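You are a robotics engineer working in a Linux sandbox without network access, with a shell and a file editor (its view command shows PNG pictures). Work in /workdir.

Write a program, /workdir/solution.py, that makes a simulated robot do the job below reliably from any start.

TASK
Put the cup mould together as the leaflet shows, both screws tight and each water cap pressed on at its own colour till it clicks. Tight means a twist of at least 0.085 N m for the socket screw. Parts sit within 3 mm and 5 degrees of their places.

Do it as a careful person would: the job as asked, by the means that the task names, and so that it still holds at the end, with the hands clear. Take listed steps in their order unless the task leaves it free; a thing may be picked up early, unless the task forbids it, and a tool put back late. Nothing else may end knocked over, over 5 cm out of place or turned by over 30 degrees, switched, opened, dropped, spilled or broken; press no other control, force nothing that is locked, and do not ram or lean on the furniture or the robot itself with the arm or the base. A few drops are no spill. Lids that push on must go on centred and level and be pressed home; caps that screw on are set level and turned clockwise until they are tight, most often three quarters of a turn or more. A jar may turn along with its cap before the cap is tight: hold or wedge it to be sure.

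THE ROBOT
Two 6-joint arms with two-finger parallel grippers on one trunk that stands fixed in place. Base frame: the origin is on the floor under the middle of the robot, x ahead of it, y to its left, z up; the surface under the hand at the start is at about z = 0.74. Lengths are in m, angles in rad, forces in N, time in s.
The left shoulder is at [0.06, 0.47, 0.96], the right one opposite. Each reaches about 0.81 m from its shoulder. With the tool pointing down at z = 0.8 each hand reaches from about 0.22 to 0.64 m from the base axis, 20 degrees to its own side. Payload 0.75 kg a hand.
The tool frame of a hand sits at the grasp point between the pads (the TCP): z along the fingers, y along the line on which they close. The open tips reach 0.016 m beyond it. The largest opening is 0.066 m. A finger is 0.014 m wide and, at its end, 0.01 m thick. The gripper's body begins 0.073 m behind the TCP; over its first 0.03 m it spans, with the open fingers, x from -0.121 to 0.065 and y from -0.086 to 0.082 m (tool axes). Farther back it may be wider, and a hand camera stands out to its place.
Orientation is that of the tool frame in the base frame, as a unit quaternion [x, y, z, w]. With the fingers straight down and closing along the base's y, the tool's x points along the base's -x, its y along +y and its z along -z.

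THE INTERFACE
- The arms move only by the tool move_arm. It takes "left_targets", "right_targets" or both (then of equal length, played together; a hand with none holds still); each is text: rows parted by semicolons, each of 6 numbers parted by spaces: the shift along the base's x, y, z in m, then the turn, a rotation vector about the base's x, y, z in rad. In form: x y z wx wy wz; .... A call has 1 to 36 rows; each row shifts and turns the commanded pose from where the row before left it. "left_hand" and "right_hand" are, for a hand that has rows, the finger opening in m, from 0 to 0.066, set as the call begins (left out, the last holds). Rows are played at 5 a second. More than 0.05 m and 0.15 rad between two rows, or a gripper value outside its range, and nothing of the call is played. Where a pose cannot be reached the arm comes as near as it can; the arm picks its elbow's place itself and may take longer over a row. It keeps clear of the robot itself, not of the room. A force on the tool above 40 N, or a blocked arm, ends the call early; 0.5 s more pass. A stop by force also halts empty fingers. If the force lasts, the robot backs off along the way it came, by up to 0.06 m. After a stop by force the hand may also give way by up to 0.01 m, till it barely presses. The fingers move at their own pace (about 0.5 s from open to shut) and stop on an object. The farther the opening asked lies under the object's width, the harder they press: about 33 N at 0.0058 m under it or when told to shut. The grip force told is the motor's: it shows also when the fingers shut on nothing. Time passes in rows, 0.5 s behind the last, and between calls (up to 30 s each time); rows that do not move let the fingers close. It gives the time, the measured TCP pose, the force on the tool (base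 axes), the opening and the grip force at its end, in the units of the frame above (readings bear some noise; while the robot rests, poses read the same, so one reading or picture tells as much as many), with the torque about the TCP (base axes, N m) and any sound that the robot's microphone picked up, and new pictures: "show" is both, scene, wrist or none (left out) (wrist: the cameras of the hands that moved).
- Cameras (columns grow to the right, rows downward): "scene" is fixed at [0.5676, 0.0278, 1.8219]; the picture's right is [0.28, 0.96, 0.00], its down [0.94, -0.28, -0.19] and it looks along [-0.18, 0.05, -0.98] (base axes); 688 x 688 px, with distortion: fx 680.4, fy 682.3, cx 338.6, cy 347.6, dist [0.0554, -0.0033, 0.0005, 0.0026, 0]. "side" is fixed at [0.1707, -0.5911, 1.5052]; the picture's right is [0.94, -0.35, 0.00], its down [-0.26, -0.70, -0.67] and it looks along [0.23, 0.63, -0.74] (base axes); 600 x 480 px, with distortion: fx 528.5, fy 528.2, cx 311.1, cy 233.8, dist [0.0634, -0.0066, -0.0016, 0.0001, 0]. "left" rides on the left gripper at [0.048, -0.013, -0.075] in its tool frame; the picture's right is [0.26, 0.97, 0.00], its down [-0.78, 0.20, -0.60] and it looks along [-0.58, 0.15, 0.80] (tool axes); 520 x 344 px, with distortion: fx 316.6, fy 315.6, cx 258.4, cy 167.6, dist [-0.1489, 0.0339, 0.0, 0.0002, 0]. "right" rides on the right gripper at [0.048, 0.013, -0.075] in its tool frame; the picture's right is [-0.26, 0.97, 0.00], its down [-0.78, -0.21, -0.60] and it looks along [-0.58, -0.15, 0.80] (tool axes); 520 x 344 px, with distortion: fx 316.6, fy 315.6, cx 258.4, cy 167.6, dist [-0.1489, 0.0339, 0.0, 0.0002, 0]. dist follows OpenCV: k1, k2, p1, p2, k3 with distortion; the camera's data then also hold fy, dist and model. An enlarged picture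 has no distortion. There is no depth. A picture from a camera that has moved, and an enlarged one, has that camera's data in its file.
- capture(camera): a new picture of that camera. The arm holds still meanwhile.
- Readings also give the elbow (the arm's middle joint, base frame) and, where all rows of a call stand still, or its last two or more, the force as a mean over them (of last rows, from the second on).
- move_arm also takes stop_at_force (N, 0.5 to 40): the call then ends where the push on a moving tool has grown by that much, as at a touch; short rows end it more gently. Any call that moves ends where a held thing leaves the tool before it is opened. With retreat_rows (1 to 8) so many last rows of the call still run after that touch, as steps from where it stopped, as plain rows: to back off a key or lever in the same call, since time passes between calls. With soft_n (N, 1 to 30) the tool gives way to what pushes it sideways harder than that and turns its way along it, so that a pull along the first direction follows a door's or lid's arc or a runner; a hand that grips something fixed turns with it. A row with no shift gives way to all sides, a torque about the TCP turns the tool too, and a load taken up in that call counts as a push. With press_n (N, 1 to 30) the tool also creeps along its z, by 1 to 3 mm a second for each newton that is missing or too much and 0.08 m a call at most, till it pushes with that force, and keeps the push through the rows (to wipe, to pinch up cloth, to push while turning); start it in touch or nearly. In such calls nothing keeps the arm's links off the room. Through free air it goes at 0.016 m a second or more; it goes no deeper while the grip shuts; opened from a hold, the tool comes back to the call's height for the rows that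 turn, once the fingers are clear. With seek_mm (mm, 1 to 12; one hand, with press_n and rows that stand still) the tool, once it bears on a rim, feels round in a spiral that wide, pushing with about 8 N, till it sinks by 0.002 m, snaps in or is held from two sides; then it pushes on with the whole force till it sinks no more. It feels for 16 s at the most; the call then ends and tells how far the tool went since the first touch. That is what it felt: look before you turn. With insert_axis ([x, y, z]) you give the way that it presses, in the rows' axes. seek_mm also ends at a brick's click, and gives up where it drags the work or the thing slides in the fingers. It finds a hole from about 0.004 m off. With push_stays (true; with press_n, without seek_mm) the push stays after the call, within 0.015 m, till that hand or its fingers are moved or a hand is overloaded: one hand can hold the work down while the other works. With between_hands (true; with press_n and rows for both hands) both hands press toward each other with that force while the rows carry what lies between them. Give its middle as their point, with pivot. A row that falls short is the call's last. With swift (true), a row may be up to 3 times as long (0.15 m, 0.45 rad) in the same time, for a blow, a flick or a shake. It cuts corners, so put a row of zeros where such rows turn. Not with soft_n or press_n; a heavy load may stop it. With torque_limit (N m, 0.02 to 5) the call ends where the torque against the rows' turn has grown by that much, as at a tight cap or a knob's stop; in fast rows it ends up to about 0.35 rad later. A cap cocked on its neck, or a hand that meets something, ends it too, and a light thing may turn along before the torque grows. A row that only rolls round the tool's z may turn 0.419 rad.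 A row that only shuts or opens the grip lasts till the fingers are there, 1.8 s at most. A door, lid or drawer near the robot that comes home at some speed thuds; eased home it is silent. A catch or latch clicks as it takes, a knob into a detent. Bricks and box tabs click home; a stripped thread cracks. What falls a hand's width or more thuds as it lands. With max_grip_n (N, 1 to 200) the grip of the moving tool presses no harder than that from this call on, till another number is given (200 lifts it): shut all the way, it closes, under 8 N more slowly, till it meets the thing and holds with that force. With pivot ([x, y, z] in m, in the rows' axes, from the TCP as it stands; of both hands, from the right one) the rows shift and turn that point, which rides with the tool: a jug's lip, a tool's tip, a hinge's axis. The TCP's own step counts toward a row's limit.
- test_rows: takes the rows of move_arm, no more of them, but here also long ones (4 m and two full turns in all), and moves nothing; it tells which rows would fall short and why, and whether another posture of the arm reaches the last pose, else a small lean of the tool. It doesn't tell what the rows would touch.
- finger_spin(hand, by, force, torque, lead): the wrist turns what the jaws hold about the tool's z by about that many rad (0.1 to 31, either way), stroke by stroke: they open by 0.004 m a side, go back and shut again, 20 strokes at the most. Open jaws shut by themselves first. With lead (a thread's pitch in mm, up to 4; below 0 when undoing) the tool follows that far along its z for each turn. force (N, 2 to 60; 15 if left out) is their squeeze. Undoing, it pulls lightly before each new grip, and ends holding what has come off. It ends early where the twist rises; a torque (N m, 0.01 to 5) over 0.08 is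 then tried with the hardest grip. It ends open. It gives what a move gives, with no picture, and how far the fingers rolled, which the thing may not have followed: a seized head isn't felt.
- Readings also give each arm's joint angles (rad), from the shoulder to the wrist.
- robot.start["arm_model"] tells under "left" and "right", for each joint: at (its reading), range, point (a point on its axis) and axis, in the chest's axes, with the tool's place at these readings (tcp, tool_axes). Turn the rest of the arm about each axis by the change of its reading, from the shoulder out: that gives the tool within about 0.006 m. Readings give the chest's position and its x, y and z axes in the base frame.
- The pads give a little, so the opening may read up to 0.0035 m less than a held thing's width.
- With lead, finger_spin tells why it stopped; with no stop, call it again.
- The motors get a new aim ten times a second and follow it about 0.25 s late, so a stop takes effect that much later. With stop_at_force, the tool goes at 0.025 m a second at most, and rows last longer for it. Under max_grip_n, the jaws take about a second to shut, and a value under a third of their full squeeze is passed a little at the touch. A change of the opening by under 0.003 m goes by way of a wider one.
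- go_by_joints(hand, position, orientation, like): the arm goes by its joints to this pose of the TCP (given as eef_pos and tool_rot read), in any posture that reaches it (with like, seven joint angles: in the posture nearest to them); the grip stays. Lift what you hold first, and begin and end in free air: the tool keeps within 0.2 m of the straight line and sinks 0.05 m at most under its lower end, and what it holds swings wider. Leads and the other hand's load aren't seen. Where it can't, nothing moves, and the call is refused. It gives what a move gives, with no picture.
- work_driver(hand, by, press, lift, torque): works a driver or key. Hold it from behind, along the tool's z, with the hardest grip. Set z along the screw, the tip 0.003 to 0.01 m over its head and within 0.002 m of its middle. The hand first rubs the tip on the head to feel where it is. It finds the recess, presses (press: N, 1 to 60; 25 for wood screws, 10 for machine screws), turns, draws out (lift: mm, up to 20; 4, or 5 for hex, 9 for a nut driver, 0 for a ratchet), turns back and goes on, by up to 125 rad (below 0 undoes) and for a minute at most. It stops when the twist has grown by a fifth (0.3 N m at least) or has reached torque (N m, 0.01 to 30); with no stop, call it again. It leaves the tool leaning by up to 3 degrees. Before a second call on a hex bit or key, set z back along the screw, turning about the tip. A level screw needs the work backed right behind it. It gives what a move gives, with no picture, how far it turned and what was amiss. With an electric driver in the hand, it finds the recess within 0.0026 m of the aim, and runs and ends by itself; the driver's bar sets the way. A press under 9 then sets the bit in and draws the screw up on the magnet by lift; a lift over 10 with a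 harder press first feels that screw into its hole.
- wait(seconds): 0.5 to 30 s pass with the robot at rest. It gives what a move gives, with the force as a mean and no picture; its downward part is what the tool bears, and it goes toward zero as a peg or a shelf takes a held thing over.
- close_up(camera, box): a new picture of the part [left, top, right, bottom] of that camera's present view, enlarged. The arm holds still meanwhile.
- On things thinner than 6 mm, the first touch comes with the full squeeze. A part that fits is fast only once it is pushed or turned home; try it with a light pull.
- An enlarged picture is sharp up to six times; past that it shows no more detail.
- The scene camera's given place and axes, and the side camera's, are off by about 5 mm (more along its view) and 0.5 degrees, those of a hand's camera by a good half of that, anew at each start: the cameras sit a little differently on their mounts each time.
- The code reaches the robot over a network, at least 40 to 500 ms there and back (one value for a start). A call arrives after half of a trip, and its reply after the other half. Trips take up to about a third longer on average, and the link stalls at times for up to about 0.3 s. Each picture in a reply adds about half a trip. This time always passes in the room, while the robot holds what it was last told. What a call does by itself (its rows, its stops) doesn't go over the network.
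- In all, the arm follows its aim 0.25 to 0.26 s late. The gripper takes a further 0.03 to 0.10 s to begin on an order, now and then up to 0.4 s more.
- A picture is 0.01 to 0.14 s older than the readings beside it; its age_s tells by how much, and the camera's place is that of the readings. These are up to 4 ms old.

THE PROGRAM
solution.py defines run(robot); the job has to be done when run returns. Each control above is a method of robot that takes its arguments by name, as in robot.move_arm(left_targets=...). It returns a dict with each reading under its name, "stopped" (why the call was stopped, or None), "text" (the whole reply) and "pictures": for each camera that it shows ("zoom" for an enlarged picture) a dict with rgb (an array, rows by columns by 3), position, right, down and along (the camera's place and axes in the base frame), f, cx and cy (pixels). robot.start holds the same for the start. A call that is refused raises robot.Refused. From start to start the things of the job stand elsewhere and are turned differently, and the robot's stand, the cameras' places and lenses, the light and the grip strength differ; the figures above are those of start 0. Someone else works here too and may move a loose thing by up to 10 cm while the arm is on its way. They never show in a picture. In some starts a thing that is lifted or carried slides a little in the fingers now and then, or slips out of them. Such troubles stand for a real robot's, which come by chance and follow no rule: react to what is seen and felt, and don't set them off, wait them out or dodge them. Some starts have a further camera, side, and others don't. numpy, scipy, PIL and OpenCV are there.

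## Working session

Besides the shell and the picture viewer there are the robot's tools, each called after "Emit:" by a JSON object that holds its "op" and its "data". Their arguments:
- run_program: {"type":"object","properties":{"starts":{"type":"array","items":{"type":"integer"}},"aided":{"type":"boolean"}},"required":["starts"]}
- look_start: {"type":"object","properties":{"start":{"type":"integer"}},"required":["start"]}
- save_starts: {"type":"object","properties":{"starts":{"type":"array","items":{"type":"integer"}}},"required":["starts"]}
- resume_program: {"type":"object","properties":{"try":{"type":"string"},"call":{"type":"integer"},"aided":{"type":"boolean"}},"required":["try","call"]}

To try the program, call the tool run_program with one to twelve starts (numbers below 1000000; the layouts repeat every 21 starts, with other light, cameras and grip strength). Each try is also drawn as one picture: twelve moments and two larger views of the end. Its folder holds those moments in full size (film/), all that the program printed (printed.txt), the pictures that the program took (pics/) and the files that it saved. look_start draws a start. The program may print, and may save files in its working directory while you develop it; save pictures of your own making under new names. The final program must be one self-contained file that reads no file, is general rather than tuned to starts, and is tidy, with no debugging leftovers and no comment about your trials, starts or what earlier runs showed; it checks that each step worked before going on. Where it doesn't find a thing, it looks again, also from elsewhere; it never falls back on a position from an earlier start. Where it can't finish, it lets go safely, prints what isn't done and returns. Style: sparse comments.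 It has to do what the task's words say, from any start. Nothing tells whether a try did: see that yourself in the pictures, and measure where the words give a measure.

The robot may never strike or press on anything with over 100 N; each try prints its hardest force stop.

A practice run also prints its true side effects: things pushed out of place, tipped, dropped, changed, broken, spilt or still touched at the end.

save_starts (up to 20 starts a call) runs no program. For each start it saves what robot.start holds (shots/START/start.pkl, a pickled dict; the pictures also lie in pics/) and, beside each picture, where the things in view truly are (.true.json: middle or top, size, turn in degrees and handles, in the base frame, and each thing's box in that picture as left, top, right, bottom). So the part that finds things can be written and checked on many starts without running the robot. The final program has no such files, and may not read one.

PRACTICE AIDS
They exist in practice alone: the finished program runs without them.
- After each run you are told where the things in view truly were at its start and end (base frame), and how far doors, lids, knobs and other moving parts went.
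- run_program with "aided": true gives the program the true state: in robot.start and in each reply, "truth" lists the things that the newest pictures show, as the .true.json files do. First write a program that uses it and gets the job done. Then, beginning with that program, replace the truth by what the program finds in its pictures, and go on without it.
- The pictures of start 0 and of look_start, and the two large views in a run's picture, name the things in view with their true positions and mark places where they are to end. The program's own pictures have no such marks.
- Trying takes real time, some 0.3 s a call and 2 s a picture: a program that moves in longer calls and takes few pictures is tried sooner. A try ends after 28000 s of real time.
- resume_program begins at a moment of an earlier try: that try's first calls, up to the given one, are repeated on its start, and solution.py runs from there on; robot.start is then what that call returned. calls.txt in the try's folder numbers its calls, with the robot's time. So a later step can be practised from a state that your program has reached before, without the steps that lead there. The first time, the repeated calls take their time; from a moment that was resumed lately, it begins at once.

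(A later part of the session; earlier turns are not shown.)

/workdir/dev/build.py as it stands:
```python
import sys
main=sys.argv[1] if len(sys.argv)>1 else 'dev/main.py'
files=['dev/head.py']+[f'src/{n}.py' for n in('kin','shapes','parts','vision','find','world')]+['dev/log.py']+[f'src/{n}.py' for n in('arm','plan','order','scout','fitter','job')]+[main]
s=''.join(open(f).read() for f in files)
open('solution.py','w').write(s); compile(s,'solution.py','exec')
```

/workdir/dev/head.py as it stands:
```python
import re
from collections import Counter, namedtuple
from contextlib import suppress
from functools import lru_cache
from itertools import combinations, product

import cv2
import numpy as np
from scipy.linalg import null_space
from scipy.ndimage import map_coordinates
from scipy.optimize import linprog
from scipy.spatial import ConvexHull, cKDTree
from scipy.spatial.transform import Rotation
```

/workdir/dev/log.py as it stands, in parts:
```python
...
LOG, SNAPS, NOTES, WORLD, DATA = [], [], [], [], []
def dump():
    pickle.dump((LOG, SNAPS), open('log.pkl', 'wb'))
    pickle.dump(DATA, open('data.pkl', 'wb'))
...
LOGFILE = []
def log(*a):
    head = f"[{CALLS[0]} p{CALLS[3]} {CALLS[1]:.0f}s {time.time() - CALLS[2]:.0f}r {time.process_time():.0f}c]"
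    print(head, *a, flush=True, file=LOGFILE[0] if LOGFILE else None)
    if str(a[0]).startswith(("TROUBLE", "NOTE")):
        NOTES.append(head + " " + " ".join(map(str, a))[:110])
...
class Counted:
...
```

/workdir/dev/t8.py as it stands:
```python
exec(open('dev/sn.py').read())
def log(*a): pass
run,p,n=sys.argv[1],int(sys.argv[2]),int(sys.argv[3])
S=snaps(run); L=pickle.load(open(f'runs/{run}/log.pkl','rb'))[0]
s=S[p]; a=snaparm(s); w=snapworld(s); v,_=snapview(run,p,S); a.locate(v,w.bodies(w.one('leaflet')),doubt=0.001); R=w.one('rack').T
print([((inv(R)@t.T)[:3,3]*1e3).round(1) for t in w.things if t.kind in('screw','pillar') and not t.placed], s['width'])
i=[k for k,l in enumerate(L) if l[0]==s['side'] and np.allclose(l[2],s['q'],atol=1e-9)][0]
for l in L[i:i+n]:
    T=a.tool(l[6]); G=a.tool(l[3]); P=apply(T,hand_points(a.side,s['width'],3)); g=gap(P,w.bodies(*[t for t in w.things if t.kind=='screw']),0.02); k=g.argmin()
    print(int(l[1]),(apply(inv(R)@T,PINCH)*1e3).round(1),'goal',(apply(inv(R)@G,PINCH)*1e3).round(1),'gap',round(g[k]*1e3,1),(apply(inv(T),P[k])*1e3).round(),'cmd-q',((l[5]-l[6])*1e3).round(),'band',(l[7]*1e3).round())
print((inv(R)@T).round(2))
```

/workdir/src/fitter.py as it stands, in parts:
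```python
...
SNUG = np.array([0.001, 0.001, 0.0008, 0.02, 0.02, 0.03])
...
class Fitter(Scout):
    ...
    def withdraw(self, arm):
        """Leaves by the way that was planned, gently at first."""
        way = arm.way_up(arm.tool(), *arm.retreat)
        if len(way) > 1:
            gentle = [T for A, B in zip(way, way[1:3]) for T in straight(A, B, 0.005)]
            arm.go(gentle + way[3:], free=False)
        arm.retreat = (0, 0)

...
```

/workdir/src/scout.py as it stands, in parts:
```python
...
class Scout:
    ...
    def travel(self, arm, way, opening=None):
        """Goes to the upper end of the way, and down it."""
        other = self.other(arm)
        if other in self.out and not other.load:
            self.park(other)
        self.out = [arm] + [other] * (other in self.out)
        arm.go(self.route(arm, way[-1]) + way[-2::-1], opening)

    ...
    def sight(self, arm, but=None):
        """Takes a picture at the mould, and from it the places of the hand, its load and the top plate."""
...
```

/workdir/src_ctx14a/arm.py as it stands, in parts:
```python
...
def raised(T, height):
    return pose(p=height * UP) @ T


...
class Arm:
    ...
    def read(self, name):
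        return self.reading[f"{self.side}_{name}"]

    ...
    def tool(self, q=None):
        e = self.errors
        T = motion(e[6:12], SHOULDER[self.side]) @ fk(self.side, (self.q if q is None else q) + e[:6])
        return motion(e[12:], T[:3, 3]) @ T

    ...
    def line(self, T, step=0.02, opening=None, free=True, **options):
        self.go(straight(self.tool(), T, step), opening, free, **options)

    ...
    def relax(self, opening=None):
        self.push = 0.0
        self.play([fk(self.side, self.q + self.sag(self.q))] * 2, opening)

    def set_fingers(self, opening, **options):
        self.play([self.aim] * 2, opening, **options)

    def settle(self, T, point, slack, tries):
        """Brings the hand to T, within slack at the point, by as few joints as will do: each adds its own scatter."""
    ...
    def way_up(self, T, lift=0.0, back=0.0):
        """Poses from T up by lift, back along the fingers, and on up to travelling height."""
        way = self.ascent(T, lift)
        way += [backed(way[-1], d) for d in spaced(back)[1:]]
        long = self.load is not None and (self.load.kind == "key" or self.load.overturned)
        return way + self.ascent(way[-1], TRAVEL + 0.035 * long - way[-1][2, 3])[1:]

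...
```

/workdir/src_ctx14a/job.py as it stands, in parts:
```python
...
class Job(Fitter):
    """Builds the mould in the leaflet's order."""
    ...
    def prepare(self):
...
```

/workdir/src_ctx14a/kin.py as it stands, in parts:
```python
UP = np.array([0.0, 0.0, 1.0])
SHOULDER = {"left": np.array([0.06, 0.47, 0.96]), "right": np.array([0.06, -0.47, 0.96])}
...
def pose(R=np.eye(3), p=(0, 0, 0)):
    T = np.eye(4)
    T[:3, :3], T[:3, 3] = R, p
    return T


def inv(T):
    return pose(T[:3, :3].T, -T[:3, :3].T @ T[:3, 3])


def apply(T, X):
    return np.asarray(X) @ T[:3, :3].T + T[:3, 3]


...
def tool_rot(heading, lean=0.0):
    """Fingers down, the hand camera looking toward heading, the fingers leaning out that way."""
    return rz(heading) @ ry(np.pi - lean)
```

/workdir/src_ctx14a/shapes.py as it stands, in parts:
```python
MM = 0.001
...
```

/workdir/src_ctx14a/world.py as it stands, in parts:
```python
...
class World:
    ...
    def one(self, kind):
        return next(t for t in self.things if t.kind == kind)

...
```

View /workdir/my/z.png

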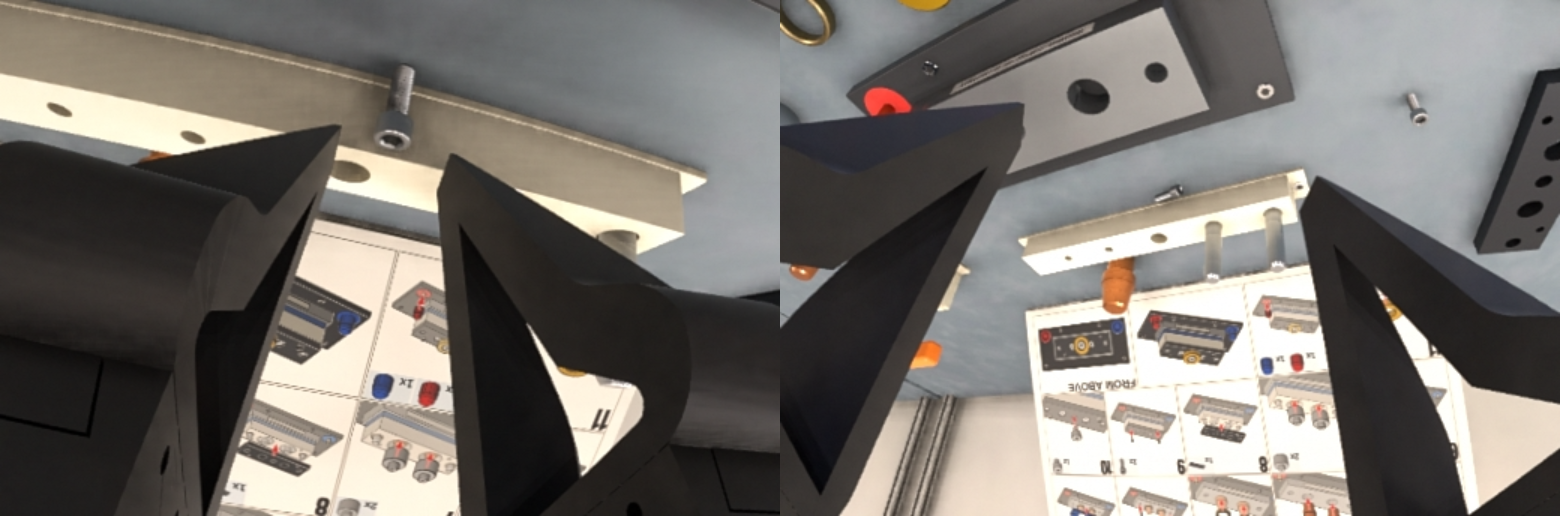

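```bash
cd /workdir; export OMP_NUM_THREADS=1 OPENBLAS_NUM_THREADS=1; python3 dev/t8.py 030_start100 22 16 | cut -c1-150; python3 dev/t8.py 030_start121 22 12 | cut -c1-150;  python3 dev/t8.py 030_start142 29 14 | cut -c1-150; python3 dev/t8.py 030_start78 48 29 | cut -c1-150; grep -A12 "^\[126 .*NOTE move" runs/030_start78/log.txt | cut -c1-150
```

```text
[array([-100. ,   -0.3,    4. ]), array([-55.2,  -0.3,   4. ]), array([ 8.5, 19.8,  0. ]), array([ -7.4, -43.5,   0. ])] 0.0188
1 [ 7.  21.4 44.3] goal [ 7.7 20.2 42. ] gap 9.1 [ 20.  34. -37.] cmd-q [ -2.  13.   1.  15.  -7. -14.] band [ 2. 13.  8.  2.  3.  3.]
1 [ 7.4 20.3 40.5] goal [ 7.6 20.4 42. ] gap 9.1 [ 9.  9. 15.] cmd-q [-0.  9. 12.  1. -7. -4.] band [ 2. 13.  7.  2.  3.  2.]
1 [ 4.  19.9 37.2] goal [ 7.7 20.4 41.7] gap 5.7 [  9. -12.  15.] cmd-q [-3.  7.  4. -6. -2.  0.] band [ 2. 13.  7.  2.  3.  2.]
1 [ 7.5 21.2 42.3] goal [ 8.  20.4 41.6] gap 10.0 [  8.  34. -43.] cmd-q [-3.  7. -7. -9. -1. 12.] band [ 2. 13.  7.  1.  3.  2.]
1 [ 8.1 21.2 43.5] goal [ 8.1 20.5 41.9] gap 10.6 [  8.  34. -43.] cmd-q [-2.  7. -3. -9. -5. 13.] band [ 2. 13.  7.  1.  3.  2.]
1 [ 9.1 19.9 42.6] goal [ 7.9 20.1 42.5] gap 11.2 [ 9. 12. 15.] cmd-q [-2.  6. -1.  6.  6. -6.] band [ 2. 13.  7.  2.  3.  3.]
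1 [10.6 26.9 33.8] goal [10.5 27.  33.8] gap 4.4 [ 10. -13.  13.] cmd-q [  2.   8.   5.   3. -10.  -2.] band [ 2. 13.  7.  1.  3.  2.]
1 [10.1 27.5 27.7] goal [10.8 28.  30.9] gap 0.6 [ 11. -15.   8.] cmd-q [  0.   4.  10.  14.  -4. -12.] band [ 2. 12.  7.  1.  3.  2.]
1 [11.7 28.7 33.8] goal [11.  28.  30.9] gap 5.1 [ 10. -13.  12.] cmd-q [ 0.  4.  3.  3. -5. -3.] band [ 2. 12.  7.  2.  3.  3.]
1 [11.4 28.4 30.6] goal [10.9 28.2 30.9] gap 2.8 [ 10. -14.   9.] cmd-q [ 0.  4.  3. -1.  5.  1.] band [ 2. 12.  7.  2.  3.  3.]
0 [10.2 26.7 22.6] goal [ 9.4 26.4 19.9] gap -2.5 [ 11. -16.   6.] cmd-q [ 0. 16.  4.  3.  4. -2.] band [ 2. 12.  6.  2.  2.  3.]
0 [10.  27.1 22.6] goal [ 9.7 26.1 19.8] gap -2.3 [ 11. -16.   5.] cmd-q [ 0. 14.  8.  1.  1.  0.] band [ 2. 12.  6.  2.  2.  3.]
0 [10.2 27.5 23.5] goal [ 9.5 26.5 19.8] gap -1.6 [ 11. -16.   6.] cmd-q [ 0. 16. 10.  0.  1.  0.] band [ 2. 12.  6.  2.  2.  3.]
0 [-14.2  -2.1 165.1] goal [-11.4  -2.  172.8] gap 20.0 [ -21.  -84. -104.] cmd-q [ -2. -18. -17.  -2.   7.   0.] band [ 2. 12.  6.  2.  2.  3.]
1 [ -85.7 -156.5  167.5] goal [ -84.1 -157.7  171.7] gap 20.0 [ -21.  -84. -104.] cmd-q [ -4. -20.   5.  -8.   4.   8.] band [ 2. 12.  6.  2.  2.  3.]
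1 [-647.3 -377.5  228. ] goal [-647.7 -376.4  227.4] gap 20.0 [ -21.  -84. -104.] cmd-q [-2. -6.  1.  1.  5. -9.] band [ 2. 14.  6.  2.  2.  3.]
[[ 0.79 -0.61 -0.   -0.65]
 [-0.61 -0.79  0.   -0.38]
 [-0.   -0.   -1.    0.24]
 [ 0.    0.    0.    1.  ]]
[array([-99.9,  -0.2,   4. ]), array([-55. ,  -0.2,   4. ]), array([ 7.2, 19. ,  0. ]), array([ -7.3, -43.6,   0. ])] 0.0188
1 [ 7.  20.2 42.8] goal [ 6.8 20.1 42. ] gap 9.3 [  8.  34. -43.] cmd-q [  0.  12.  -1.  13.  -2. -12.] band [ 2. 12.  6.  1.  2.  2.]
1 [ 9.1 28.1 34.4] goal [ 9.6 26.8 33.9] gap 5.1 [ 10. -13.  12.] cmd-q [  1.  13.  -8. -13.   7.  12.] band [ 2. 12.  5.  1.  2.  2.]
1 [10.7 28.2 30.8] goal [10.7 27.5 31. ] gap 3.0 [ 10. -14.   9.] cmd-q [ 2. 10. 10. -3. -2.  2.] band [ 2. 12.  5.  1.  2.  2.]
1 [10.4 27.9 29.4] goal [11.  27.8 30.6] gap 2.1 [ 10. -14.   9.] cmd-q [ 2.  8.  9. -6. -2.  5.] band [ 2. 12.  6.  1.  2.  2.]
1 [10.4 27.9 31.7] goal [11.1 27.3 31.1] gap 3.2 [ 10. -14.  10.] cmd-q [ 2.  8. -4. -8. -1.  5.] band [ 2. 12.  6.  1.  2.  2.]
1 [10.4 27.9 31.7] goal [11.  27.2 31.3] gap 3.2 [ 10. -14.  10.] cmd-q [  2.   8.  -4. -10.  -0.   7.] band [ 2. 12.  6.  1.  2.  2.]
0 [11.1 26.2 23. ] goal [ 8.3 25.7 20.2] gap -2.5 [ 11. -16.   6.] cmd-q [ 2. 10.  8.  8. -1. -4.] band [ 2. 12.  6.  2.  2.  2.]
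0 [10.4 27.9 22.1] goal [10.5 25.6 20. ] gap -2.4 [ 11. -16.   5.] cmd-q [-0. 13.  8.  1.  7.  6.] band [ 2. 12.  6.  2.  2.  2.]
0 [10.5 28.1 21.5] goal [10.  27.5 20.1] gap -2.5 [ 12. -17.   3.] cmd-q [-0. 17. -1. -8. 19. 24.] band [ 2. 12.  6.  2.  2.  2.]
0 [ -8.2  -4.6 165.2] goal [ -7.   -4.7 173.1] gap 20.0 [ -21.  -84. -104.] cmd-q [ -5. -22.  -8.   5.   4.  -0.] band [ 2. 12.  6.  2.  2.  2.]
1 [ -85.6 -158.5  167. ] goal [ -84.5 -158.   172. ] gap 20.0 [ -21.  -84. -104.] cmd-q [ -1. -17.  -4.  -5.  11.   6.] band [ 2. 12.  6.  2.  2.  2.]
1 [-651.3 -379.8  228.7] goal [-651.8 -378.9  227.8] gap 20.0 [ -21.  -84. -104.] cmd-q [-3. -7.  3.  5.  1. -4.] band [ 2. 13.  5.  2.  2.  2.]
[[ 0.79 -0.61 -0.   -0.65]
 [-0.61 -0.79  0.   -0.38]
 [-0.   -0.   -1.    0.24]
 [ 0.    0.    0.    1.  ]]
[array([-99.9,  -0.3,   4. ]), array([-55.1,  -0.3,   4. ]), array([-272.4,  -48.9,   -0. ]), array([ 8.3, 20.9, -0. ])] 0.0188
1 [ 8.6 19.6 42.6] goal [ 7.6 20.1 42. ] gap 10.6 [  8.  34. -43.] cmd-q [  1.  16. -10.  10.   8. -10.] band [ 2. 13.  6.  2.  3.  3.]
1 [ 8.3 20.6 42.9] goal [ 7.5 19.9 42.5] gap 10.4 [  8.  34. -43.] cmd-q [  1.   8.   8.  11.  -9. -11.] band [ 2. 13.  7.  1.  3.  2.]
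1 [ 8.1 20.3 42.6] goal [ 7.7 20.2 42.4] gap 10.3 [  8.  34. -43.] cmd-q [ 1.  8.  8. -2.  5. -1.] band [ 2. 13.  7.  2.  3.  3.]
1 [10.2 28.5 36. ] goal [10.4 26.9 33.9] gap 6.1 [ 10. -13.  13.] cmd-q [  1.  15.  -5. -11.   5.  13.] band [ 2. 13.  7.  2.  3.  3.]
1 [10.9 28.8 29.1] goal [10.5 27.8 31. ] gap 2.0 [ 11. -15.   8.] cmd-q [ 1.  5. 18.  6. -3. -8.] band [ 2. 13.  7.  2.  3.  3.]
1 [12.3 29.1 33.8] goal [11.1 27.8 31.1] gap 5.3 [ 10. -14.  11.] cmd-q [ 1.  2.  6.  1. -2. -1.] band [ 2. 13.  7.  3.  3.  4.]
1 [ 9.9 27.3 30.4] goal [10.9 27.8 31.5] gap 2.5 [ 10. -14.  11.] cmd-q [ 2.  2.  1. -7. -2. 10.] band [ 2. 13.  7.  2.  3.  4.]
1 [11.  29.7 32.9] goal [10.7 27.9 31.2] gap 4.8 [ 10. -14.  10.] cmd-q [ 1.  2.  3. -3.  3.  3.] band [ 2. 13.  7.  3.  3.  4.]
1 [10.9 27.2 29.4] goal [10.9 27.9 31.5] gap 1.7 [ 10. -14.   9.] cmd-q [ 1.  2. -4. -2. 10. -1.] band [ 2. 13.  7.  2.  2.  4.]
1 [ 8.6 29.8 31.5] goal [10.9 28.1 31. ] gap 4.1 [ 10. -14.   9.] cmd-q [-6.  2. -1.  6.  3. -3.] band [ 2. 13.  7.  2.  2.  4.]
1 [11.8 27.6 29.6] goal [10.8 28.2 31. ] gap 1.9 [ 10. -14.   9.] cmd-q [ -2.   2.  -8. -11.   8.  15.] band [ 2. 13.  7.  2.  2.  4.]
1 [11.2 28.7 30.5] goal [11.1 28.3 30.9] gap 3.0 [ 10. -14.   9.] cmd-q [-2.  0. -6.  1.  4. -3.] band [ 2. 13.  7.  3.  2.  4.]
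0 [ 9.6 27.6 22.1] goal [ 9.4 26.7 20.3] gap -2.5 [ 11. -16.   4.] cmd-q [-2. 13. -2. -1.  2.  3.] band [ 2. 13.  7.  3.  2.  4.]
0 [ 8.5 28.3 20.4] goal [ 9.2 27.2 20.1] gap -3.2 [ 12. -17.   2.] cmd-q [-4. 12.  1.  1.  2. -1.] band [ 2. 13.  7.  3.  2.  4.]
[[-0.28 -0.93  0.25  0.01]
 [-0.69  0.38  0.62  0.02]
 [-0.67  0.01 -0.74  0.03]
 [ 0.    0.    0.    1.  ]]
[array([-100.1,   -0. ,    4. ]), array([-55.1,  -0. ,   4. ]), array([ 76.4, -42.2,   0. ]), array([-53.1, -21.7,   2.9])] 0.0202
1 [-28.7 -36.8  17. ] goal [-29.3 -38.7  17.3] gap 7.0 [ -6. -19.   1.] cmd-q [ 4. 12. -3.  3.  1. -5.] band [ 2. 14.  6.  2.  3.  4.]
1 [-30.2 -38.1  17.6] goal [-29.4 -38.6  16.7] gap 8.0 [ -6. -19.  -0.] cmd-q [  2.  10.   4.  16.  -2. -20.] band [ 3. 14.  6.  2.  3.  4.]
1 [-30.1 -38.3  16.9] goal [-29.5 -38.6  17. ] gap 8.1 [ -6. -19.  -0.] cmd-q [ 2.  9.  4. -7.  7. 12.] band [ 3. 14.  6.  2.  3.  4.]
1 [-35.1 -35.9   9.3] goal [-35.  -35.    8.7] gap 4.9 [ -8. -21.  -5.] cmd-q [ 3. 16. -5. -7. -4.  3.] band [ 3. 14.  6.  3.  3.  5.]
1 [-38.1 -34.9   7.5] goal [-36.3 -31.4   7.5] gap 3.9 [ 66.  25. -74.] cmd-q [ -2.  14.   1.   4. -21. -16.] band [ 3. 14.  6.  3.  2.  5.]
1 [-38.7 -35.    6.3] goal [-36.4 -31.8   7.8] gap 2.8 [ 66.  25. -74.] cmd-q [ -6.  12.   1. -12.  -6.   1.] band [ 3. 14.  6.  3.  3.  5.]
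1 [-38.5 -34.8   6.8] goal [-36.7 -31.7   7.9] gap 2.6 [ 66.  14. -74.] cmd-q [ -6.  11.   1.  -3. -10.  -7.] band [ 3. 14.  6.  3.  3.  5.]
1 [-38.9 -35.4   6.2] goal [-36.8 -31.3   7.2] gap 2.3 [ 66.  25. -74.] cmd-q [ -9.  11.   1.  -6. -13.   6.] band [ 3. 14.  6.  3.  3.  5.]
1 [-39.3 -35.1   6.6] goal [-36.8 -31.3   7.4] gap 2.4 [ 66.  25. -74.] cmd-q [-10.  11.   1.  13.  -8. -20.] band [ 3. 14.  6.  3.  4.  5.]
1 [-39.8 -35.    7. ] goal [-36.8 -31.3   7.4] gap 2.5 [ 66.  25. -74.] cmd-q [-10.  11.   1.   9.  -6. -14.] band [ 3. 14.  6.  3.  4.  5.]
1 [-39.4 -34.5   7. ] goal [-36.7 -31.5   7.5] gap 2.4 [ 66.  25. -74.] cmd-q [-11.  11.   1.  21.  -6. -25.] band [ 3. 14.  6.  4.  4.  5.]
1 [-39.1 -35.1   6.4] goal [-36.8 -31.5   7.6] gap 2.0 [ 66.  17. -74.] cmd-q [ -9.  11.  -1.   7.  -8. -16.] band [ 3. 14.  6.  4.  4.  5.]
1 [-39.2 -35.2   6.5] goal [-36.8 -31.2   7.3] gap 2.0 [ 66.  17. -74.] cmd-q [ -8.  11.  -1.   4. -11.  -6.] band [ 3. 14.  6.  4.  4.  5.]
1 [-39.4 -35.7   5.6] goal [-36.8 -31.2   7.3] gap 1.4 [ 66.  17. -74.] cmd-q [ -9.   9.   1.   1. -14.  -5.] band [ 3. 14.  6.  4.  4.  5.]
1 [-39.3 -34.4   6.5] goal [-36.8 -31.3   7.4] gap 2.5 [ 66.  25. -74.] cmd-q [-12.   9.  -9.  -9. -10.   5.] band [ 3. 14.  6.  4.  4.  5.]
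1 [-39.5 -34.9   6.4] goal [-37.  -31.3   7.5] gap 2.2 [ 66.  17. -74.] cmd-q [ -8.   7.  -6.   1. -16.  -6.] band [ 3. 14.  6.  4.  4.  5.]
0 [-28.2 -35.6  12.4] goal [-29.4 -38.7  17.4] gap 5.4 [ -7. -20.  -3.] cmd-q [  1. -29.  16.  -8.   4.  23.] band [ 3. 14.  6.  4.  4.  5.]
1 [-23.1 -36.5  11.3] goal [-29.6 -38.7  17.8] gap 5.5 [ -7. -21.  -4.] cmd-q [ 10. -20.   9.   4.   5.  12.] band [ 3. 14.  6.  4.  4.  5.]
1 [-23.8 -35.6  12.5] goal [-29.4 -38.5  17.5] gap 5.3 [ -7. -20.  -2.] cmd-q [ 12. -21.   8.  -3.  -5.  13.] band [ 3. 15.  6.  4.  4.  5.]
1 [-24.5 -35.7  13. ] goal [-29.3 -38.7  17.7] gap 5.3 [ -7. -20.  -2.] cmd-q [ 11. -23.   8.   4.  -3.   1.] band [ 3. 16.  6.  4.  4.  5.]
1 [-24.1 -35.3  12.8] goal [-29.4 -38.7  17.3] gap 5.1 [ -7. -20.  -2.] cmd-q [ 12. -21.   1. -10.   5.  11.] band [ 3. 16.  6.  4.  4.  5.]
1 [-24.8 -36.2  13.1] goal [-29.5 -38.7  17.3] gap 5.9 [ -7. -20.  -1.] cmd-q [ 11. -22.   0.  -8.   5.  17.] band [ 3. 17.  6.  4.  4.  5.]
1 [-33.8 -35.1  10.5] goal [-35.2 -34.9   8.8] gap 4.5 [ -7. -21.  -4.] cmd-q [  3.  26. -18.   1.   7.  -3.] band [ 3. 17.  6.  4.  4.  5.]
1 [-38.  -35.5   7.1] goal [-36.9 -31.6   7.7] gap 4.3 [ -8. -22.  -6.] cmd-q [ -1.  22. -14.  -7.   0.   1.] band [ 3. 18.  6.  4.  4.  5.]
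0 [-13.1 -48.  184.2] goal [-11.8 -53.8 172.8] gap 20.0 [ -21.  -84. -104.] cmd-q [  4. -15.  16.  12.   6. -10.] band [ 3. 18.  6.  4.  4.  5.]
1 [  57.1 -191.5  184.6] goal [  58.5 -197.   172. ] gap 20.0 [ -21.  -84. -104.] cmd-q [ 5. -6. 24.  8. -2. -3.] band [ 3. 18.  6.  4.  4.  5.]
1 [ 644.9 -382.1  228.6] goal [ 646.5 -382.1  227.7] gap 20.0 [ -21.  -84. -104.] cmd-q [ -9. -12.   4.   6.   2.  -1.] band [ 3. 18.  6.  4.  4.  5.]
1 [751.4 -29.8 162.1] goal [752.7 -30.6 159.4] gap 20.0 [ -21.  -84. -104.] cmd-q [ -3.  25. -22.  -5.  11.  -1.] band [ 2. 13.  9.  2.  3.  3.]
1 [ 923.3 -192.2  175.1] goal [ 923.4 -193.5  173.9] gap 20.0 [ -21.  -84. -104.] cmd-q [ -4.   0. -35.  -2.  24.   3.] band [ 2. 15. 10.  2.  3.  3.]
[[ 0.42 -0.9  -0.14  0.92]
 [-0.85 -0.44  0.29 -0.19]
 [-0.32 -0.   -0.95  0.19]
 [ 0.    0.    0.    1.  ]]
[126 p46 332s 476r 90c] NOTE move screw True lean -45 cost 3 2 sink 0.0 w 10 skew 0 open 20
[126 p46 332s 476r 90c] screw right -45.0 [(np.float64(1.7), np.float64(3.14), 0.02, 0.055, 0.084, 0.0), (np.float64(0.5), np.float64(-1.05), 0.02, 0.
[131 p47 360s 488r 90c]    locate 367 0.78 [ 0.8  0.3  1.   1.9 -0.8 -1.5] 3.9
[131 p47 360s 488r 90c]    seen screw 0.54 1.0 [ 0.2  2.  -0. ]
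[133 p48 363s 490r 91c]    locate 387 0.73 [0.  1.  0.1 1.1 1.4 0.7] 3.8
[133 p48 363s 490r 91c]    seen screw 0.51 1.0 [1.3 0.5 0. ]
[133 p48 363s 490r 91c]    room 1.1 3.0 [-2.5 -0.2 -1.2]
[149 p48 389s 503r 91c] NOTE not settled [-3.5  2.6 -1.3 14.7 -5.3  7.8]
[158 p48 404s 509r 91c]       TEXT stopped in row 5 (right hand): the force on the tool passed its limit at 40 N (the readings are from after the stop
[158 p48 404s 509r 91c] TROUBLE the right arm was stopped: stopped in row 5 (right hand): the force on the tool passed its limit at 40 N (the readings
[158 p48 404s 509r 91c]       TRUE {'name': 'socket screw', 'centre': [0.555, -0.097, 0.752], 'size': [0.01, 0.01, 0.024], 'yaw': -173.0, 'tilt': 0, '
[158 p48 404s 509r 91c]       TRUE {'name': 'socket screw', 'centre': [0.568, 0.026, 0.744], 'size': [0.01, 0.01, 0.024], 'yaw': 136.0, 'tilt': 82, 'f
[162 p49 413s 514r 91c]    locate 846 0.91 [ 0.4  0.2  0.1 -0.2 -2.6 -0.3] 3.8
```

```bash
cd /workdir; cat src/job.py
```

```text
THREAD_TURNS, PITCH = 4, 0.001
# The twist is reckoned from the motors, so it must read well over the 0.085 N m that are asked for.
TIGHT, AMPLE = 0.2, 0.27
SIXTH, PLAY = np.radians([60, 8])


class Job(Fitter):
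    """Builds the mould in the leaflet's order."""

    def __init__(self, robot):
        super().__init__(robot)
        self.planner = self.key_plan = self.worker = self.key_yaw = self.was = self.unread = None
        self.seated, self.places, self.strokes = [], [], Counter()

    def run_in(self, screw):
        """Turns the screw down by strokes of the whole hand about its axis, till the fingers slide on it."""
        arm, hold, yaws = self.planner.strokes(screw)
        log("run in", arm.side, np.degrees(hold.lean), np.degrees(yaws[[0, -1]]), hold.tool[:3, 3])  #D
        plate, opening = self.world.top(), hold.openings[0]
        place, screw.heading, firm = (inv(plate.T) @ screw.T)[:, 3], None, False

        def at(yaw, height=0.0):
            screw.T[:2, 3] = (plate.T @ place)[:2]
            return upright(yaw, [*screw.T[:2, 3], TABLE + SCREW_HOME + height]) @ hold.tool

        self.travel(arm, arm.way_up(at(yaws[0], 0.012)), opening)
        arm.opening, arm.retreat = opening, (0.02, 0)
        while self.strokes[screw, "hand"] < 60:
            self.strokes[screw, "hand"] += 1
            left = 2 * np.pi * THREAD_TURNS - screw.turned
            screw.T[2, 3] = TABLE + SCREW_HOME + PITCH * max(left / 2 / np.pi, 0)
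            view, head = self.sight(arm, screw), apply(screw.T, 0.021 * UP)
            if left < 0:
                near, before = arm.enlarge(view, head, 0.03), screw.heading
                keep("socket", CALLS[3], screw.T.copy(), near)  #D
                screw.heading, clear = socket_heading(near, screw.T, [arm.own_fingers()])
                log("   heading", np.degrees(screw.heading).round(1), round(clear, 2))  #D
                if firm and before is not None and abs(wrap(6 * (screw.heading - before))) < 1:
                    self.seated.append(screw)
                    log("NOTE seated", np.degrees(screw.turned).round())  #D
                    return self.withdraw(arm)
            height = max(screw.T[2, 3] - TABLE - SCREW_HOME - 0.001, 0.0007)
            arm.line(at(yaws[0], height + 0.001), 0.004)
            arm.settle(at(yaws[0], height), head, SNUG * (1, 1, 0.8, 1, 1, 1), 4 if left > 0 else 7)
            arm.relax(0)
            log("   shut", arm.width, (small_motion(arm.tool() @ inv(at(yaws[0])), head) * 1e3).round(1))  #D
            yaw, bite = yaws[0], 0.0065 < arm.width < 0.0108
            firm = bite and (arm.tool() - at(yaw, height))[2, 3] < 0.0016
            if bite:
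                span = left + 0.6 if left >= 0 else SIXTH / 2 + 0.01
                arm.go([at(y, height) for y in yaws[1:] if yaws[0] - y < span], free=False)
                yaw -= wrap(yaws[0] - yaw_of(arm.tool() @ inv(hold.tool)) - 2) + 2
                screw.turned += yaws[0] - yaw
            log("   turned", np.degrees(screw.turned).round(), arm.width, arm.read("contact_force"), arm.read("wrist_torque"), (small_motion(arm.tool() @ inv(at(yaw)), head) * 1e3).round(1))  #D
            arm.relax(opening)
            arm.go([at(yaw, 0.006), *(at(y, 0.012) for y in np.linspace(yaw, yaws[0], 2 + int((yaws[0] - yaw) / 0.14)))])
        raise Trouble("the screw does not run down")

    def hand_over(self, giver, hold):
        taker = self.other(giver)
        self.travel(giver, [self.planner.meeting(giver, taker, hold) @ inv(giver.grip)])
        giver.check_grip(giver.view())
        stance = Stance(0, HALF_TURN, hold.openings[0], LOOK_BACK, (0, 0))
        self.take(giver.load, Plan(0, taker, hold, stance, stance))

    def fetch_key(self):
        """Gives the arm that holds the key ready for work."""
        key = self.world.one("key")
        if not any(arm.load for arm in self.arms):
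            self.key_plan, self.worker = self.planner.key_plans(self.seated)
            log("key", self.key_plan.arm.side, np.degrees(self.key_plan.hold.lean), self.key_plan.take, self.worker and np.degrees(self.worker[1].lean))  #D
            self.wanted, self.key_yaw = key, yaw_of(key.T @ self.key_plan.take.turn)
            self.take(key, self.key_plan)
        if self.worker and self.key_plan.arm.load:
            self.hand_over(self.key_plan.arm, self.worker[1])
        return next(arm for arm in self.arms if arm.load)

    def tighten(self, screw):
        """Turns the seated screw on with the key, a little at a time, till the twist has risen or the stroke ends."""
        def twist():
            shaft = (arm.held() - arm.tool())[:3, 3] * (1, 1, 0)
            return (arm.read("wrist_torque") - np.cross(shaft, arm.read("contact_force")))[2]

        arm = self.fetch_key()
        yaws = self.planner.key_stroke(arm, arm.hold, screw)[1]
        self.strokes[screw, "key"] += 1
        if yaws is None or self.strokes[screw, "key"] > 14:
            raise Trouble("the key does not get the screw tight")
        start = yaws[0] - (yaws[0] - screw.heading) % SIXTH
        heads = [upright(yaw, apply(screw.T, SCREW * UP)) for yaw in np.arange(start, yaws[-1] - 0.01, -PLAY / 2)]
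        log("stroke", np.degrees([yaws[0], start, yaws[-1]]).round())  #D
        self.travel(arm, arm.way_up(raised(heads[0], 0.025) @ inv(arm.grip)))
        arm.go([raised(heads[0], 0.025) @ pose(rz(turn)) @ inv(arm.grip) for turn in (PLAY / 2, PLAY, PLAY, PLAY / 2, 0)])
        idle = twist()
        log("   idle", round(idle, 3), arm.read("wrist_torque"))  #D
        self.sight(arm)
        arm.retreat = (0.02, 0)
        self.peck(arm, screw, heads[0], heads[::5] + heads[-1:])
        depth, self.unread = (arm.held() - heads[0])[2, 3], screw
        for head in heads[2:]:
            arm.go([raised(head, depth) @ inv(arm.grip)], free=False, push=4.0)
            screw.twist = twist() - idle
            log("   turned", round(screw.twist, 3), self.off(arm, head), arm.read("contact_force"), arm.read("wrist_torque"), arm.width)  #D
            if screw.twist > AMPLE or wrap(yaw_of(arm.held()) - yaw_of(head)) > 0.045:
                break
        log("NOTE twist", round(screw.twist, 2), np.degrees(start - yaw_of(head)).round())  #D
        self.ease_out(arm)
        self.withdraw(arm)

    def ease_out(self, arm):
        """Takes the twist off the key and wiggles it out of the socket."""
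        arm.relax()
        start = arm.held()
        turns = np.r_[0.6 * PLAY, [1.2 * PLAY] * 2, 1.2 * PLAY + 0.05 * np.sin(np.arange(17) * np.pi / 2)]
        heights = np.r_[0, 0, 0, np.linspace(0, 0.01, 17)]
        poses = [raised(start, height) @ pose(rz(turn)) @ inv(arm.grip) for turn, height in zip(turns, heights)]
        arm.go(poses[:3], free=False)
        log("   turned back", self.off(arm, start), arm.read("contact_force"), arm.read("wrist_torque"), arm.width)  #D
        arm.go(poses[3:], free=False)
        log("   eased out", self.off(arm, start), arm.read("contact_force"), arm.read("wrist_torque"), arm.width)  #D

    def read_socket(self, screw):
        """Reads the heading of the screw's socket, for the next stroke of the key."""
        arm, head = min(self.arms, key=lambda a: a.load is not None), apply(screw.T, SCREW * UP)
        self.park(self.other(arm))
        vantages = list(self.vantages(arm, head, [self.other(arm).tool()]))
        if not vantages:
            raise Trouble("no way to see the screw")
        self.travel(arm, [min(vantages, key=lambda v: v[1][2] / (v[1] @ v[1]))[0]], OPEN)
        near = arm.enlarge(self.sight(arm, screw), head, 0.03)
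        keep("socket", CALLS[3], screw.T.copy(), near)  #D
        screw.heading, self.unread = socket_heading(near, screw.T, [])[0], None
        log("NOTE heading", np.degrees(screw.heading).round(1))  #D

    def return_key(self):
        arm, stance, holder = self.key_plan.arm, self.key_plan.take, self.world.one("holder")
        if not arm.load:
            self.hand_over(self.other(arm), self.key_plan.hold)
        key, home = arm.load, upright(self.key_yaw, apply(holder.T, IN_HOLDER[:3, 3]))
        mouth = raised(home, (HOLDER - KEY_FOOT) * MM)
        self.travel(arm, arm.way_up(raised(mouth, 0.02) @ inv(arm.grip)))
        self.sight(arm)
        arm.retreat = stance.way
        self.peck(arm, holder, mouth, [home])
        self.lower(arm, home)
        self.park(self.other(arm))
        self.let_go(arm, stance, home)
        self.look_at(arm, key)
        self.wanted = None
        self.withdraw(arm)

    def carry_out(self, move):
        arm, thing = move.plan.arm, move.thing
        log(thing.kind, arm.side, np.degrees(move.plan.hold.lean).round(), [(round(s.cost, 1), round(yaw_of(s.turn), 2), *np.round([s.opening, s.back, *s.way], 3).tolist()) for s in move.plan[3:]], thing.T[:3, 3], move.goal[:3, 3], move.final)  #D
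        self.wanted, self.was = thing, Thing(thing.kind, thing.T)
        arm.mishaps[thing.kind, move.plan.hold.lean] += 1
        self.take(thing, move.plan)
        (self.fit if move.final else self.stand)(arm, move.plan.put, move.goal)
        arm.mishaps[thing.kind, move.plan.hold.lean] -= 1
        self.wanted = None

    def pull_free(self, arm):
        """Lifts the load clear. A part that sticks in the mould or in the rack is left there."""
        try:
            self.withdraw(arm)
        except Trouble:
            thing = arm.load
            if thing.kind == "key":
                self.ease_out(arm)
            elif gap(apply(arm.held(), thing.solids[0].skin), self.world.bodies(thing)).min() < 0:
                thing.T, arm.load, arm.retreat = arm.held(), None, (0, LOOK_BACK)

    def free_hands(self):
        """Takes the hands away from the work, and sets down the part that they still hold."""
        for arm in self.out[:]:
            if arm.load and not arm.lost_load():
                self.pull_free(arm)
            elif arm.load:
                arm.load.T, arm.load = arm.held(), None
            if not arm.load:
                arm.relax(max(arm.opening, arm.width))
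            self.withdraw(arm)
        for arm in self.arms:
            if arm.load and arm.load.loose:
                self.stand(arm, *self.planner.refuge(arm))
                self.wanted = None

    def recover(self):
        """Clears the hands and finds again the thing that they were at."""
        self.free_hands()
        world, thing = self.world, self.wanted
        if thing and not any(arm.load for arm in self.arms):
            if thing.kind == "key":
                self.clear_view()
                whole = world.picture("scene")
                world.find_key(whole, world.tiles("scene", whole))
            elif thing in world.things and not thing.placed:
                world.things.remove(thing)
                world.lost = [self.was, thing]
                world.on_mould = gap(np.r_[thing.middle[:2], TABLE][None], [world.one("base").body])[0] < 0.02
                self.places = [t.middle for t in world.lost][:1 + (np.linalg.norm(thing.middle - self.was.middle) > 0.08)]
            self.wanted = None
        if world.missing() and not any(arm.load for arm in self.arms):
            world.upset.update(world.missing())
            self.search(self.places)
            world.on_mould = True

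    def next_move(self, stage):
        """Where there seems to be no way to a part, its place is doubted."""
        try:
            return self.planner.next_move(stage)
        except Trouble:
            for thing in self.planner.waiting(STEPS[stage].kind)[-1:]:
                self.wanted = self.was = thing
                self.world.not_there += [thing] * (not thing.examined)
            raise

    def advance(self, stage):
        """Takes the next action of this step of the leaflet; False when none is left."""
        screws = [t for t in self.world.things if t.kind == "screw" and t.placed]
        loose, slack = [t for t in screws if t not in self.seated], [t for t in screws if t.twist < TIGHT]
        if self.planner.goals(STEPS[stage].kind):
            self.carry_out(self.next_move(stage))
        elif loose:
            self.run_in(loose[0])
        elif self.unread in slack:
            self.read_socket(self.unread)
        elif slack:
            self.tighten(slack[0])
        elif any(arm.load for arm in self.arms):
            self.return_key()
        else:
            return False
        return True

    def assemble(self):
        for stage in range(len(STEPS)):
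            troubles, troubled, busy = 0, False, True
            while busy:
                try:
                    if troubled:
                        self.recover()
                    troubled = False
                    busy = self.advance(stage)
                except Trouble as trouble:
                    log("TROUBLE", trouble)  #D
                    troubles, troubled = troubles + 1, True
                    if troubles > 9:
                        raise

    def prepare(self):
        self.clear_view()
        self.world.find_parts(*self.world.find_fixtures("scene"))
        log("missing", self.world.missing())  #D
        for arm in self.arms:
            self.calibrate(arm)
        self.search()
        self.planner = Planner(self.world, self.arms)

    def undone(self):
        things = self.world.things
        left = [f"fitting the {kind}" for kind in STAGE if sum(t.placed and t.kind == kind for t in things) < COUNT[kind]]
        left += ["tightening the screws"] * (sum(t.twist >= TIGHT for t in things) < 2)
        return ", ".join(left or ["putting the key back"])

    def put_down(self, arm):
        """Lowers the load onto whatever lies under it, and lets go."""
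        bottom = apply(arm.held(), arm.load.solids[-1].skin)[:, 2].min()
        with suppress(Trouble):
            arm.line(raised(arm.tool(), TABLE - bottom), 0.005, free=False, stop_at_force=15)
        self.let_go(arm, NO_STANCE._replace(back=LOOK_BACK), arm.held())

    def finish(self):
        """Leaves both hands empty and clear of the work."""
        for attempt in range(5):
            with suppress(Trouble, self.robot.Refused):
                for arm in self.arms:
                    if arm.load and attempt > 1:
                        self.put_down(arm)
                self.free_hands()
                if any(arm.load for arm in self.arms):
                    self.return_key()
                for arm in self.out[:]:
                    self.park(arm)
                return

    def work(self):
        try:
            self.prepare()
            self.assemble()
        except (Trouble, self.robot.Refused) as trouble:
            log("NOTE gave up:", trouble)  #D
            print(f"Gave up: {trouble}. Not done: {self.undone()}.")
        finally:
            self.finish()
```

```bash
cd /workdir; cp -r src src_ctx15a; cat > dev/x_pad.py <<'E'


def run(robot):
    LOGFILE.append(open("log.txt", "w"))
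    robot = Counted(robot)
    try:
        job = Job(robot)
        WORLD.append(job.world)
        job.prepare()
        B = job.world.one("base").T
        arm = job.arms[0]
        nip = max((apply(B, (s * 0.112, -0.036, 0.027)) for s in (1, -1)), key=lambda p: p[1])
        R = tool_rot(np.arctan2(*(nip - SHOULDER["left"])[1::-1]), 0)
        def at(point, x, depth):
            return pose(R, point - depth * UP - R @ (x, 0, 0.0153))
        job.travel(arm, arm.way_up(at(nip, 0.004, -0.01)), 0.024)
        for depth in (0.002, 0.009):
            for x in np.r_[-11:-0.9:1.5, 6:15:1.5] * MM:
                T = at(nip, x, depth)
                arm.line(raised(T, 0.002), 0.004, opening=0.02)
                arm.settle(T, nip, SNUG * 0.8, 3)
                if abs(x + 0.011) < 1e-4 or abs(x - 0.006) < 1e-4 or abs(x + 0.005) < 1e-4:
                    job.sight(arm)
                    arm.settle(T, nip, SNUG * 0.8, 3)
                before = apply(inv(arm.tool()), nip) * 1e3
                arm.relax(0)
                arm.set_fingers(0)
                log("PAD", depth, before.round(1), (apply(inv(arm.tool()), nip) * 1e3).round(1), round(arm.width * 1e3, 1), arm.read("contact_force"))
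                arm.relax(0.02)
        arm.retreat = (0.03, 0)
        job.withdraw(arm)
        hole = max((apply(B, (s * 0.03, 0, 0.032)) for s in (1, -1)), key=lambda p: p[1])
        job.travel(arm, arm.way_up(at(hole, 0.002, -0.01)), 0)
        job.sight(arm)
        for depth in (0.002, 0.005, 0.009):
            for x in (0, 0.002, 0.004):
                T = at(hole, x, depth)
                arm.line(raised(T, 0.002), 0.004, opening=0)
                arm.settle(T, hole, SNUG * 0.8, 3)
                before = apply(inv(arm.tool()), hole) * 1e3
                arm.relax()
                arm.set_fingers(0.026, max_grip_n=12)
                arm.set_fingers(0.026)
                log("HOLE", depth, before.round(1), (apply(inv(arm.tool()), hole) * 1e3).round(1), round(arm.width * 1e3, 1), arm.read("contact_force"))
                arm.relax(0)
        arm.retreat = (0.03, 0)
        job.withdraw(arm)
    except Exception:
        traceback.print_exc(file=LOGFILE[0])
        NOTES.append(traceback.format_exc()[-300:])
    log("NOTE end")
    dump()
    LOGFILE[0].close()
    print("\n".join(NOTES[-3:]))
E
python3 dev/build.py dev/x_pad.py
```

```text
(no output)
```

Emit:
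{"op": "run_program", "data": {"starts": [3,4], "aided": true}}

```text
start 3: the program ran to its end; ended at 419 s after 232 calls; force stops 0; side effects: none; picture: runs/031_start3/film.png
truly, at the start (base frame, m): blue stripper plate middle [0.336, 0.367, 0.745], turned -65.0 degrees; thick cavity plate middle [0.575, 0.197, 0.754], turned 167.0 degrees; black runner plate middle [0.523, 0.352, 0.747], turned 48.0 degrees; guide pillar middle [0.597, 0.08, 0.779], turned -90.0 degrees; copper core middle [0.306, -0.347, 0.767], turned -80.0 degrees; brass stripper ring middle [0.505, -0.186, 0.745], turned -132.0 degrees; steel cavity insert middle [0.361, -0.214, 0.76], turned 115.0 degrees; guide pillar middle [0.597, 0.035, 0.779], turned -90.0 degrees; copper core middle [0.324, -0.276, 0.767], turned -4.0 degrees; brass stripper ring middle [0.642, -0.221, 0.745], turned 104.0 degrees; steel cavity insert middle [0.408, -0.356, 0.76], turned -63.0 degrees; sprue bush middle [0.417, -0.226, 0.753], turned 24.0 degrees; wide locating ring middle [0.35, -0.039, 0.746], turned -118.0 degrees; socket screw middle [0.553, -0.001, 0.752], turned -144.0 degrees; socket screw middle [0.549, -0.11, 0.752], turned -122.0 degrees; blue water cap middle [0.311, 0.147, 0.753], turned -133.0 degrees
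truly, at the end (base frame, m): blue stripper plate middle [0.336, 0.367, 0.745], turned -65.0 degrees; thick cavity plate middle [0.575, 0.197, 0.754], turned 167.0 degrees; black runner plate middle [0.523, 0.352, 0.747], turned 48.0 degrees; guide pillar middle [0.597, 0.08, 0.779], turned -90.0 degrees; copper core middle [0.306, -0.347, 0.767], turned -80.0 degrees; brass stripper ring middle [0.505, -0.186, 0.745], turned -132.0 degrees; steel cavity insert middle [0.361, -0.214, 0.76], turned 115.0 degrees; guide pillar middle [0.597, 0.035, 0.779], turned -90.0 degrees; copper core middle [0.324, -0.276, 0.767], turned -4.0 degrees; brass stripper ring middle [0.642, -0.221, 0.745], turned 104.0 degrees; steel cavity insert middle [0.408, -0.356, 0.76], turned -63.0 degrees; sprue bush middle [0.417, -0.226, 0.753], turned 24.0 degrees; wide locating ring middle [0.35, -0.039, 0.746], turned -118.0 degrees; socket screw middle [0.553, -0.001, 0.752], turned -144.0 degrees; socket screw middle [0.549, -0.11, 0.752], turned -122.0 degrees; blue water cap middle [0.311, 0.147, 0.753], turned -133.0 degrees
ning, **options)
    ~~~~~~~~~^^^^^^^^^^^^^^^^^^^^^^^^^^^^^^^^^^^^^^^^^^^^^^^^^^^^^^^^^^^^^^^^^^^^^^
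  File "solution.py", line 1367, in play
    raise Trouble(f"the {self.side} arm was stopped: {self.reading['stopped'] or 'out of reach'}")
<run_path>.Trouble: the left arm was stopped: out of reach

[232 p28 419s 290r 33c] NOTE end

start 4: the program ran to its end; ended at 415 s after 239 calls; force stops 0; side effects: none; picture: runs/031_start4/film.png
truly, at the start (base frame, m): blue stripper plate middle [0.361, 0.324, 0.745], turned 66.0 degrees; thick cavity plate middle [0.47, 0.31, 0.754], turned -90.0 degrees; black runner plate middle [0.611, 0.34, 0.747], turned 108.0 degrees; guide pillar middle [0.597, 0.08, 0.779], turned -90.0 degrees; copper core middle [0.644, 0.059, 0.767], turned -124.0 degrees; brass stripper ring middle [0.518, -0.327, 0.745], turned 101.0 degrees; steel cavity insert middle [0.419, -0.313, 0.76], turned 179.0 degrees; guide pillar middle [0.597, 0.035, 0.779], turned -90.0 degrees; copper core middle [0.303, -0.362, 0.767], turned 113.0 degrees; brass stripper ring middle [0.528, -0.207, 0.745], turned 132.0 degrees; steel cavity insert middle [0.38, 0.048, 0.76], turned 51.0 degrees; sprue bush middle [0.408, -0.072, 0.765], turned -23.0 degrees; wide locating ring middle [0.35, -0.148, 0.746], turned 166.0 degrees; socket screw middle [0.544, -0.056, 0.752], turned 20.0 degrees; socket screw middle [0.556, -0.143, 0.752], turned 40.0 degrees; blue water cap middle [0.309, 0.154, 0.753], turned 85.0 degrees
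truly, at the end (base frame, m): blue stripper plate middle [0.361, 0.324, 0.745], turned 66.0 degrees; thick cavity plate middle [0.47, 0.31, 0.754], turned -90.0 degrees; black runner plate middle [0.611, 0.34, 0.747], turned 108.0 degrees; guide pillar middle [0.597, 0.08, 0.779], turned -90.0 degrees; copper core middle [0.644, 0.059, 0.767], turned -124.0 degrees; brass stripper ring middle [0.518, -0.327, 0.745], turned 101.0 degrees; steel cavity insert middle [0.419, -0.313, 0.76], turned 179.0 degrees; guide pillar middle [0.597, 0.035, 0.779], turned -90.0 degrees; copper core middle [0.303, -0.362, 0.767], turned 113.0 degrees; brass stripper ring middle [0.528, -0.207, 0.745], turned 132.0 degrees; steel cavity insert middle [0.38, 0.048, 0.76], turned 51.0 degrees; sprue bush middle [0.408, -0.072, 0.765], turned -23.0 degrees; wide locating ring middle [0.35, -0.148, 0.746], turned 166.0 degrees; socket screw middle [0.544, -0.056, 0.752], turned 20.0 degrees; socket screw middle [0.556, -0.143, 0.752], turned 40.0 degrees; blue water cap middle [0.309, 0.154, 0.753], turned 85.0 degrees
ning, **options)
    ~~~~~~~~~^^^^^^^^^^^^^^^^^^^^^^^^^^^^^^^^^^^^^^^^^^^^^^^^^^^^^^^^^^^^^^^^^^^^^^
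  File "solution.py", line 1367, in play
    raise Trouble(f"the {self.side} arm was stopped: {self.reading['stopped'] or 'out of reach'}")
<run_path>.Trouble: the left arm was stopped: out of reach

[239 p24 414s 284r 30c] NOTE end
```

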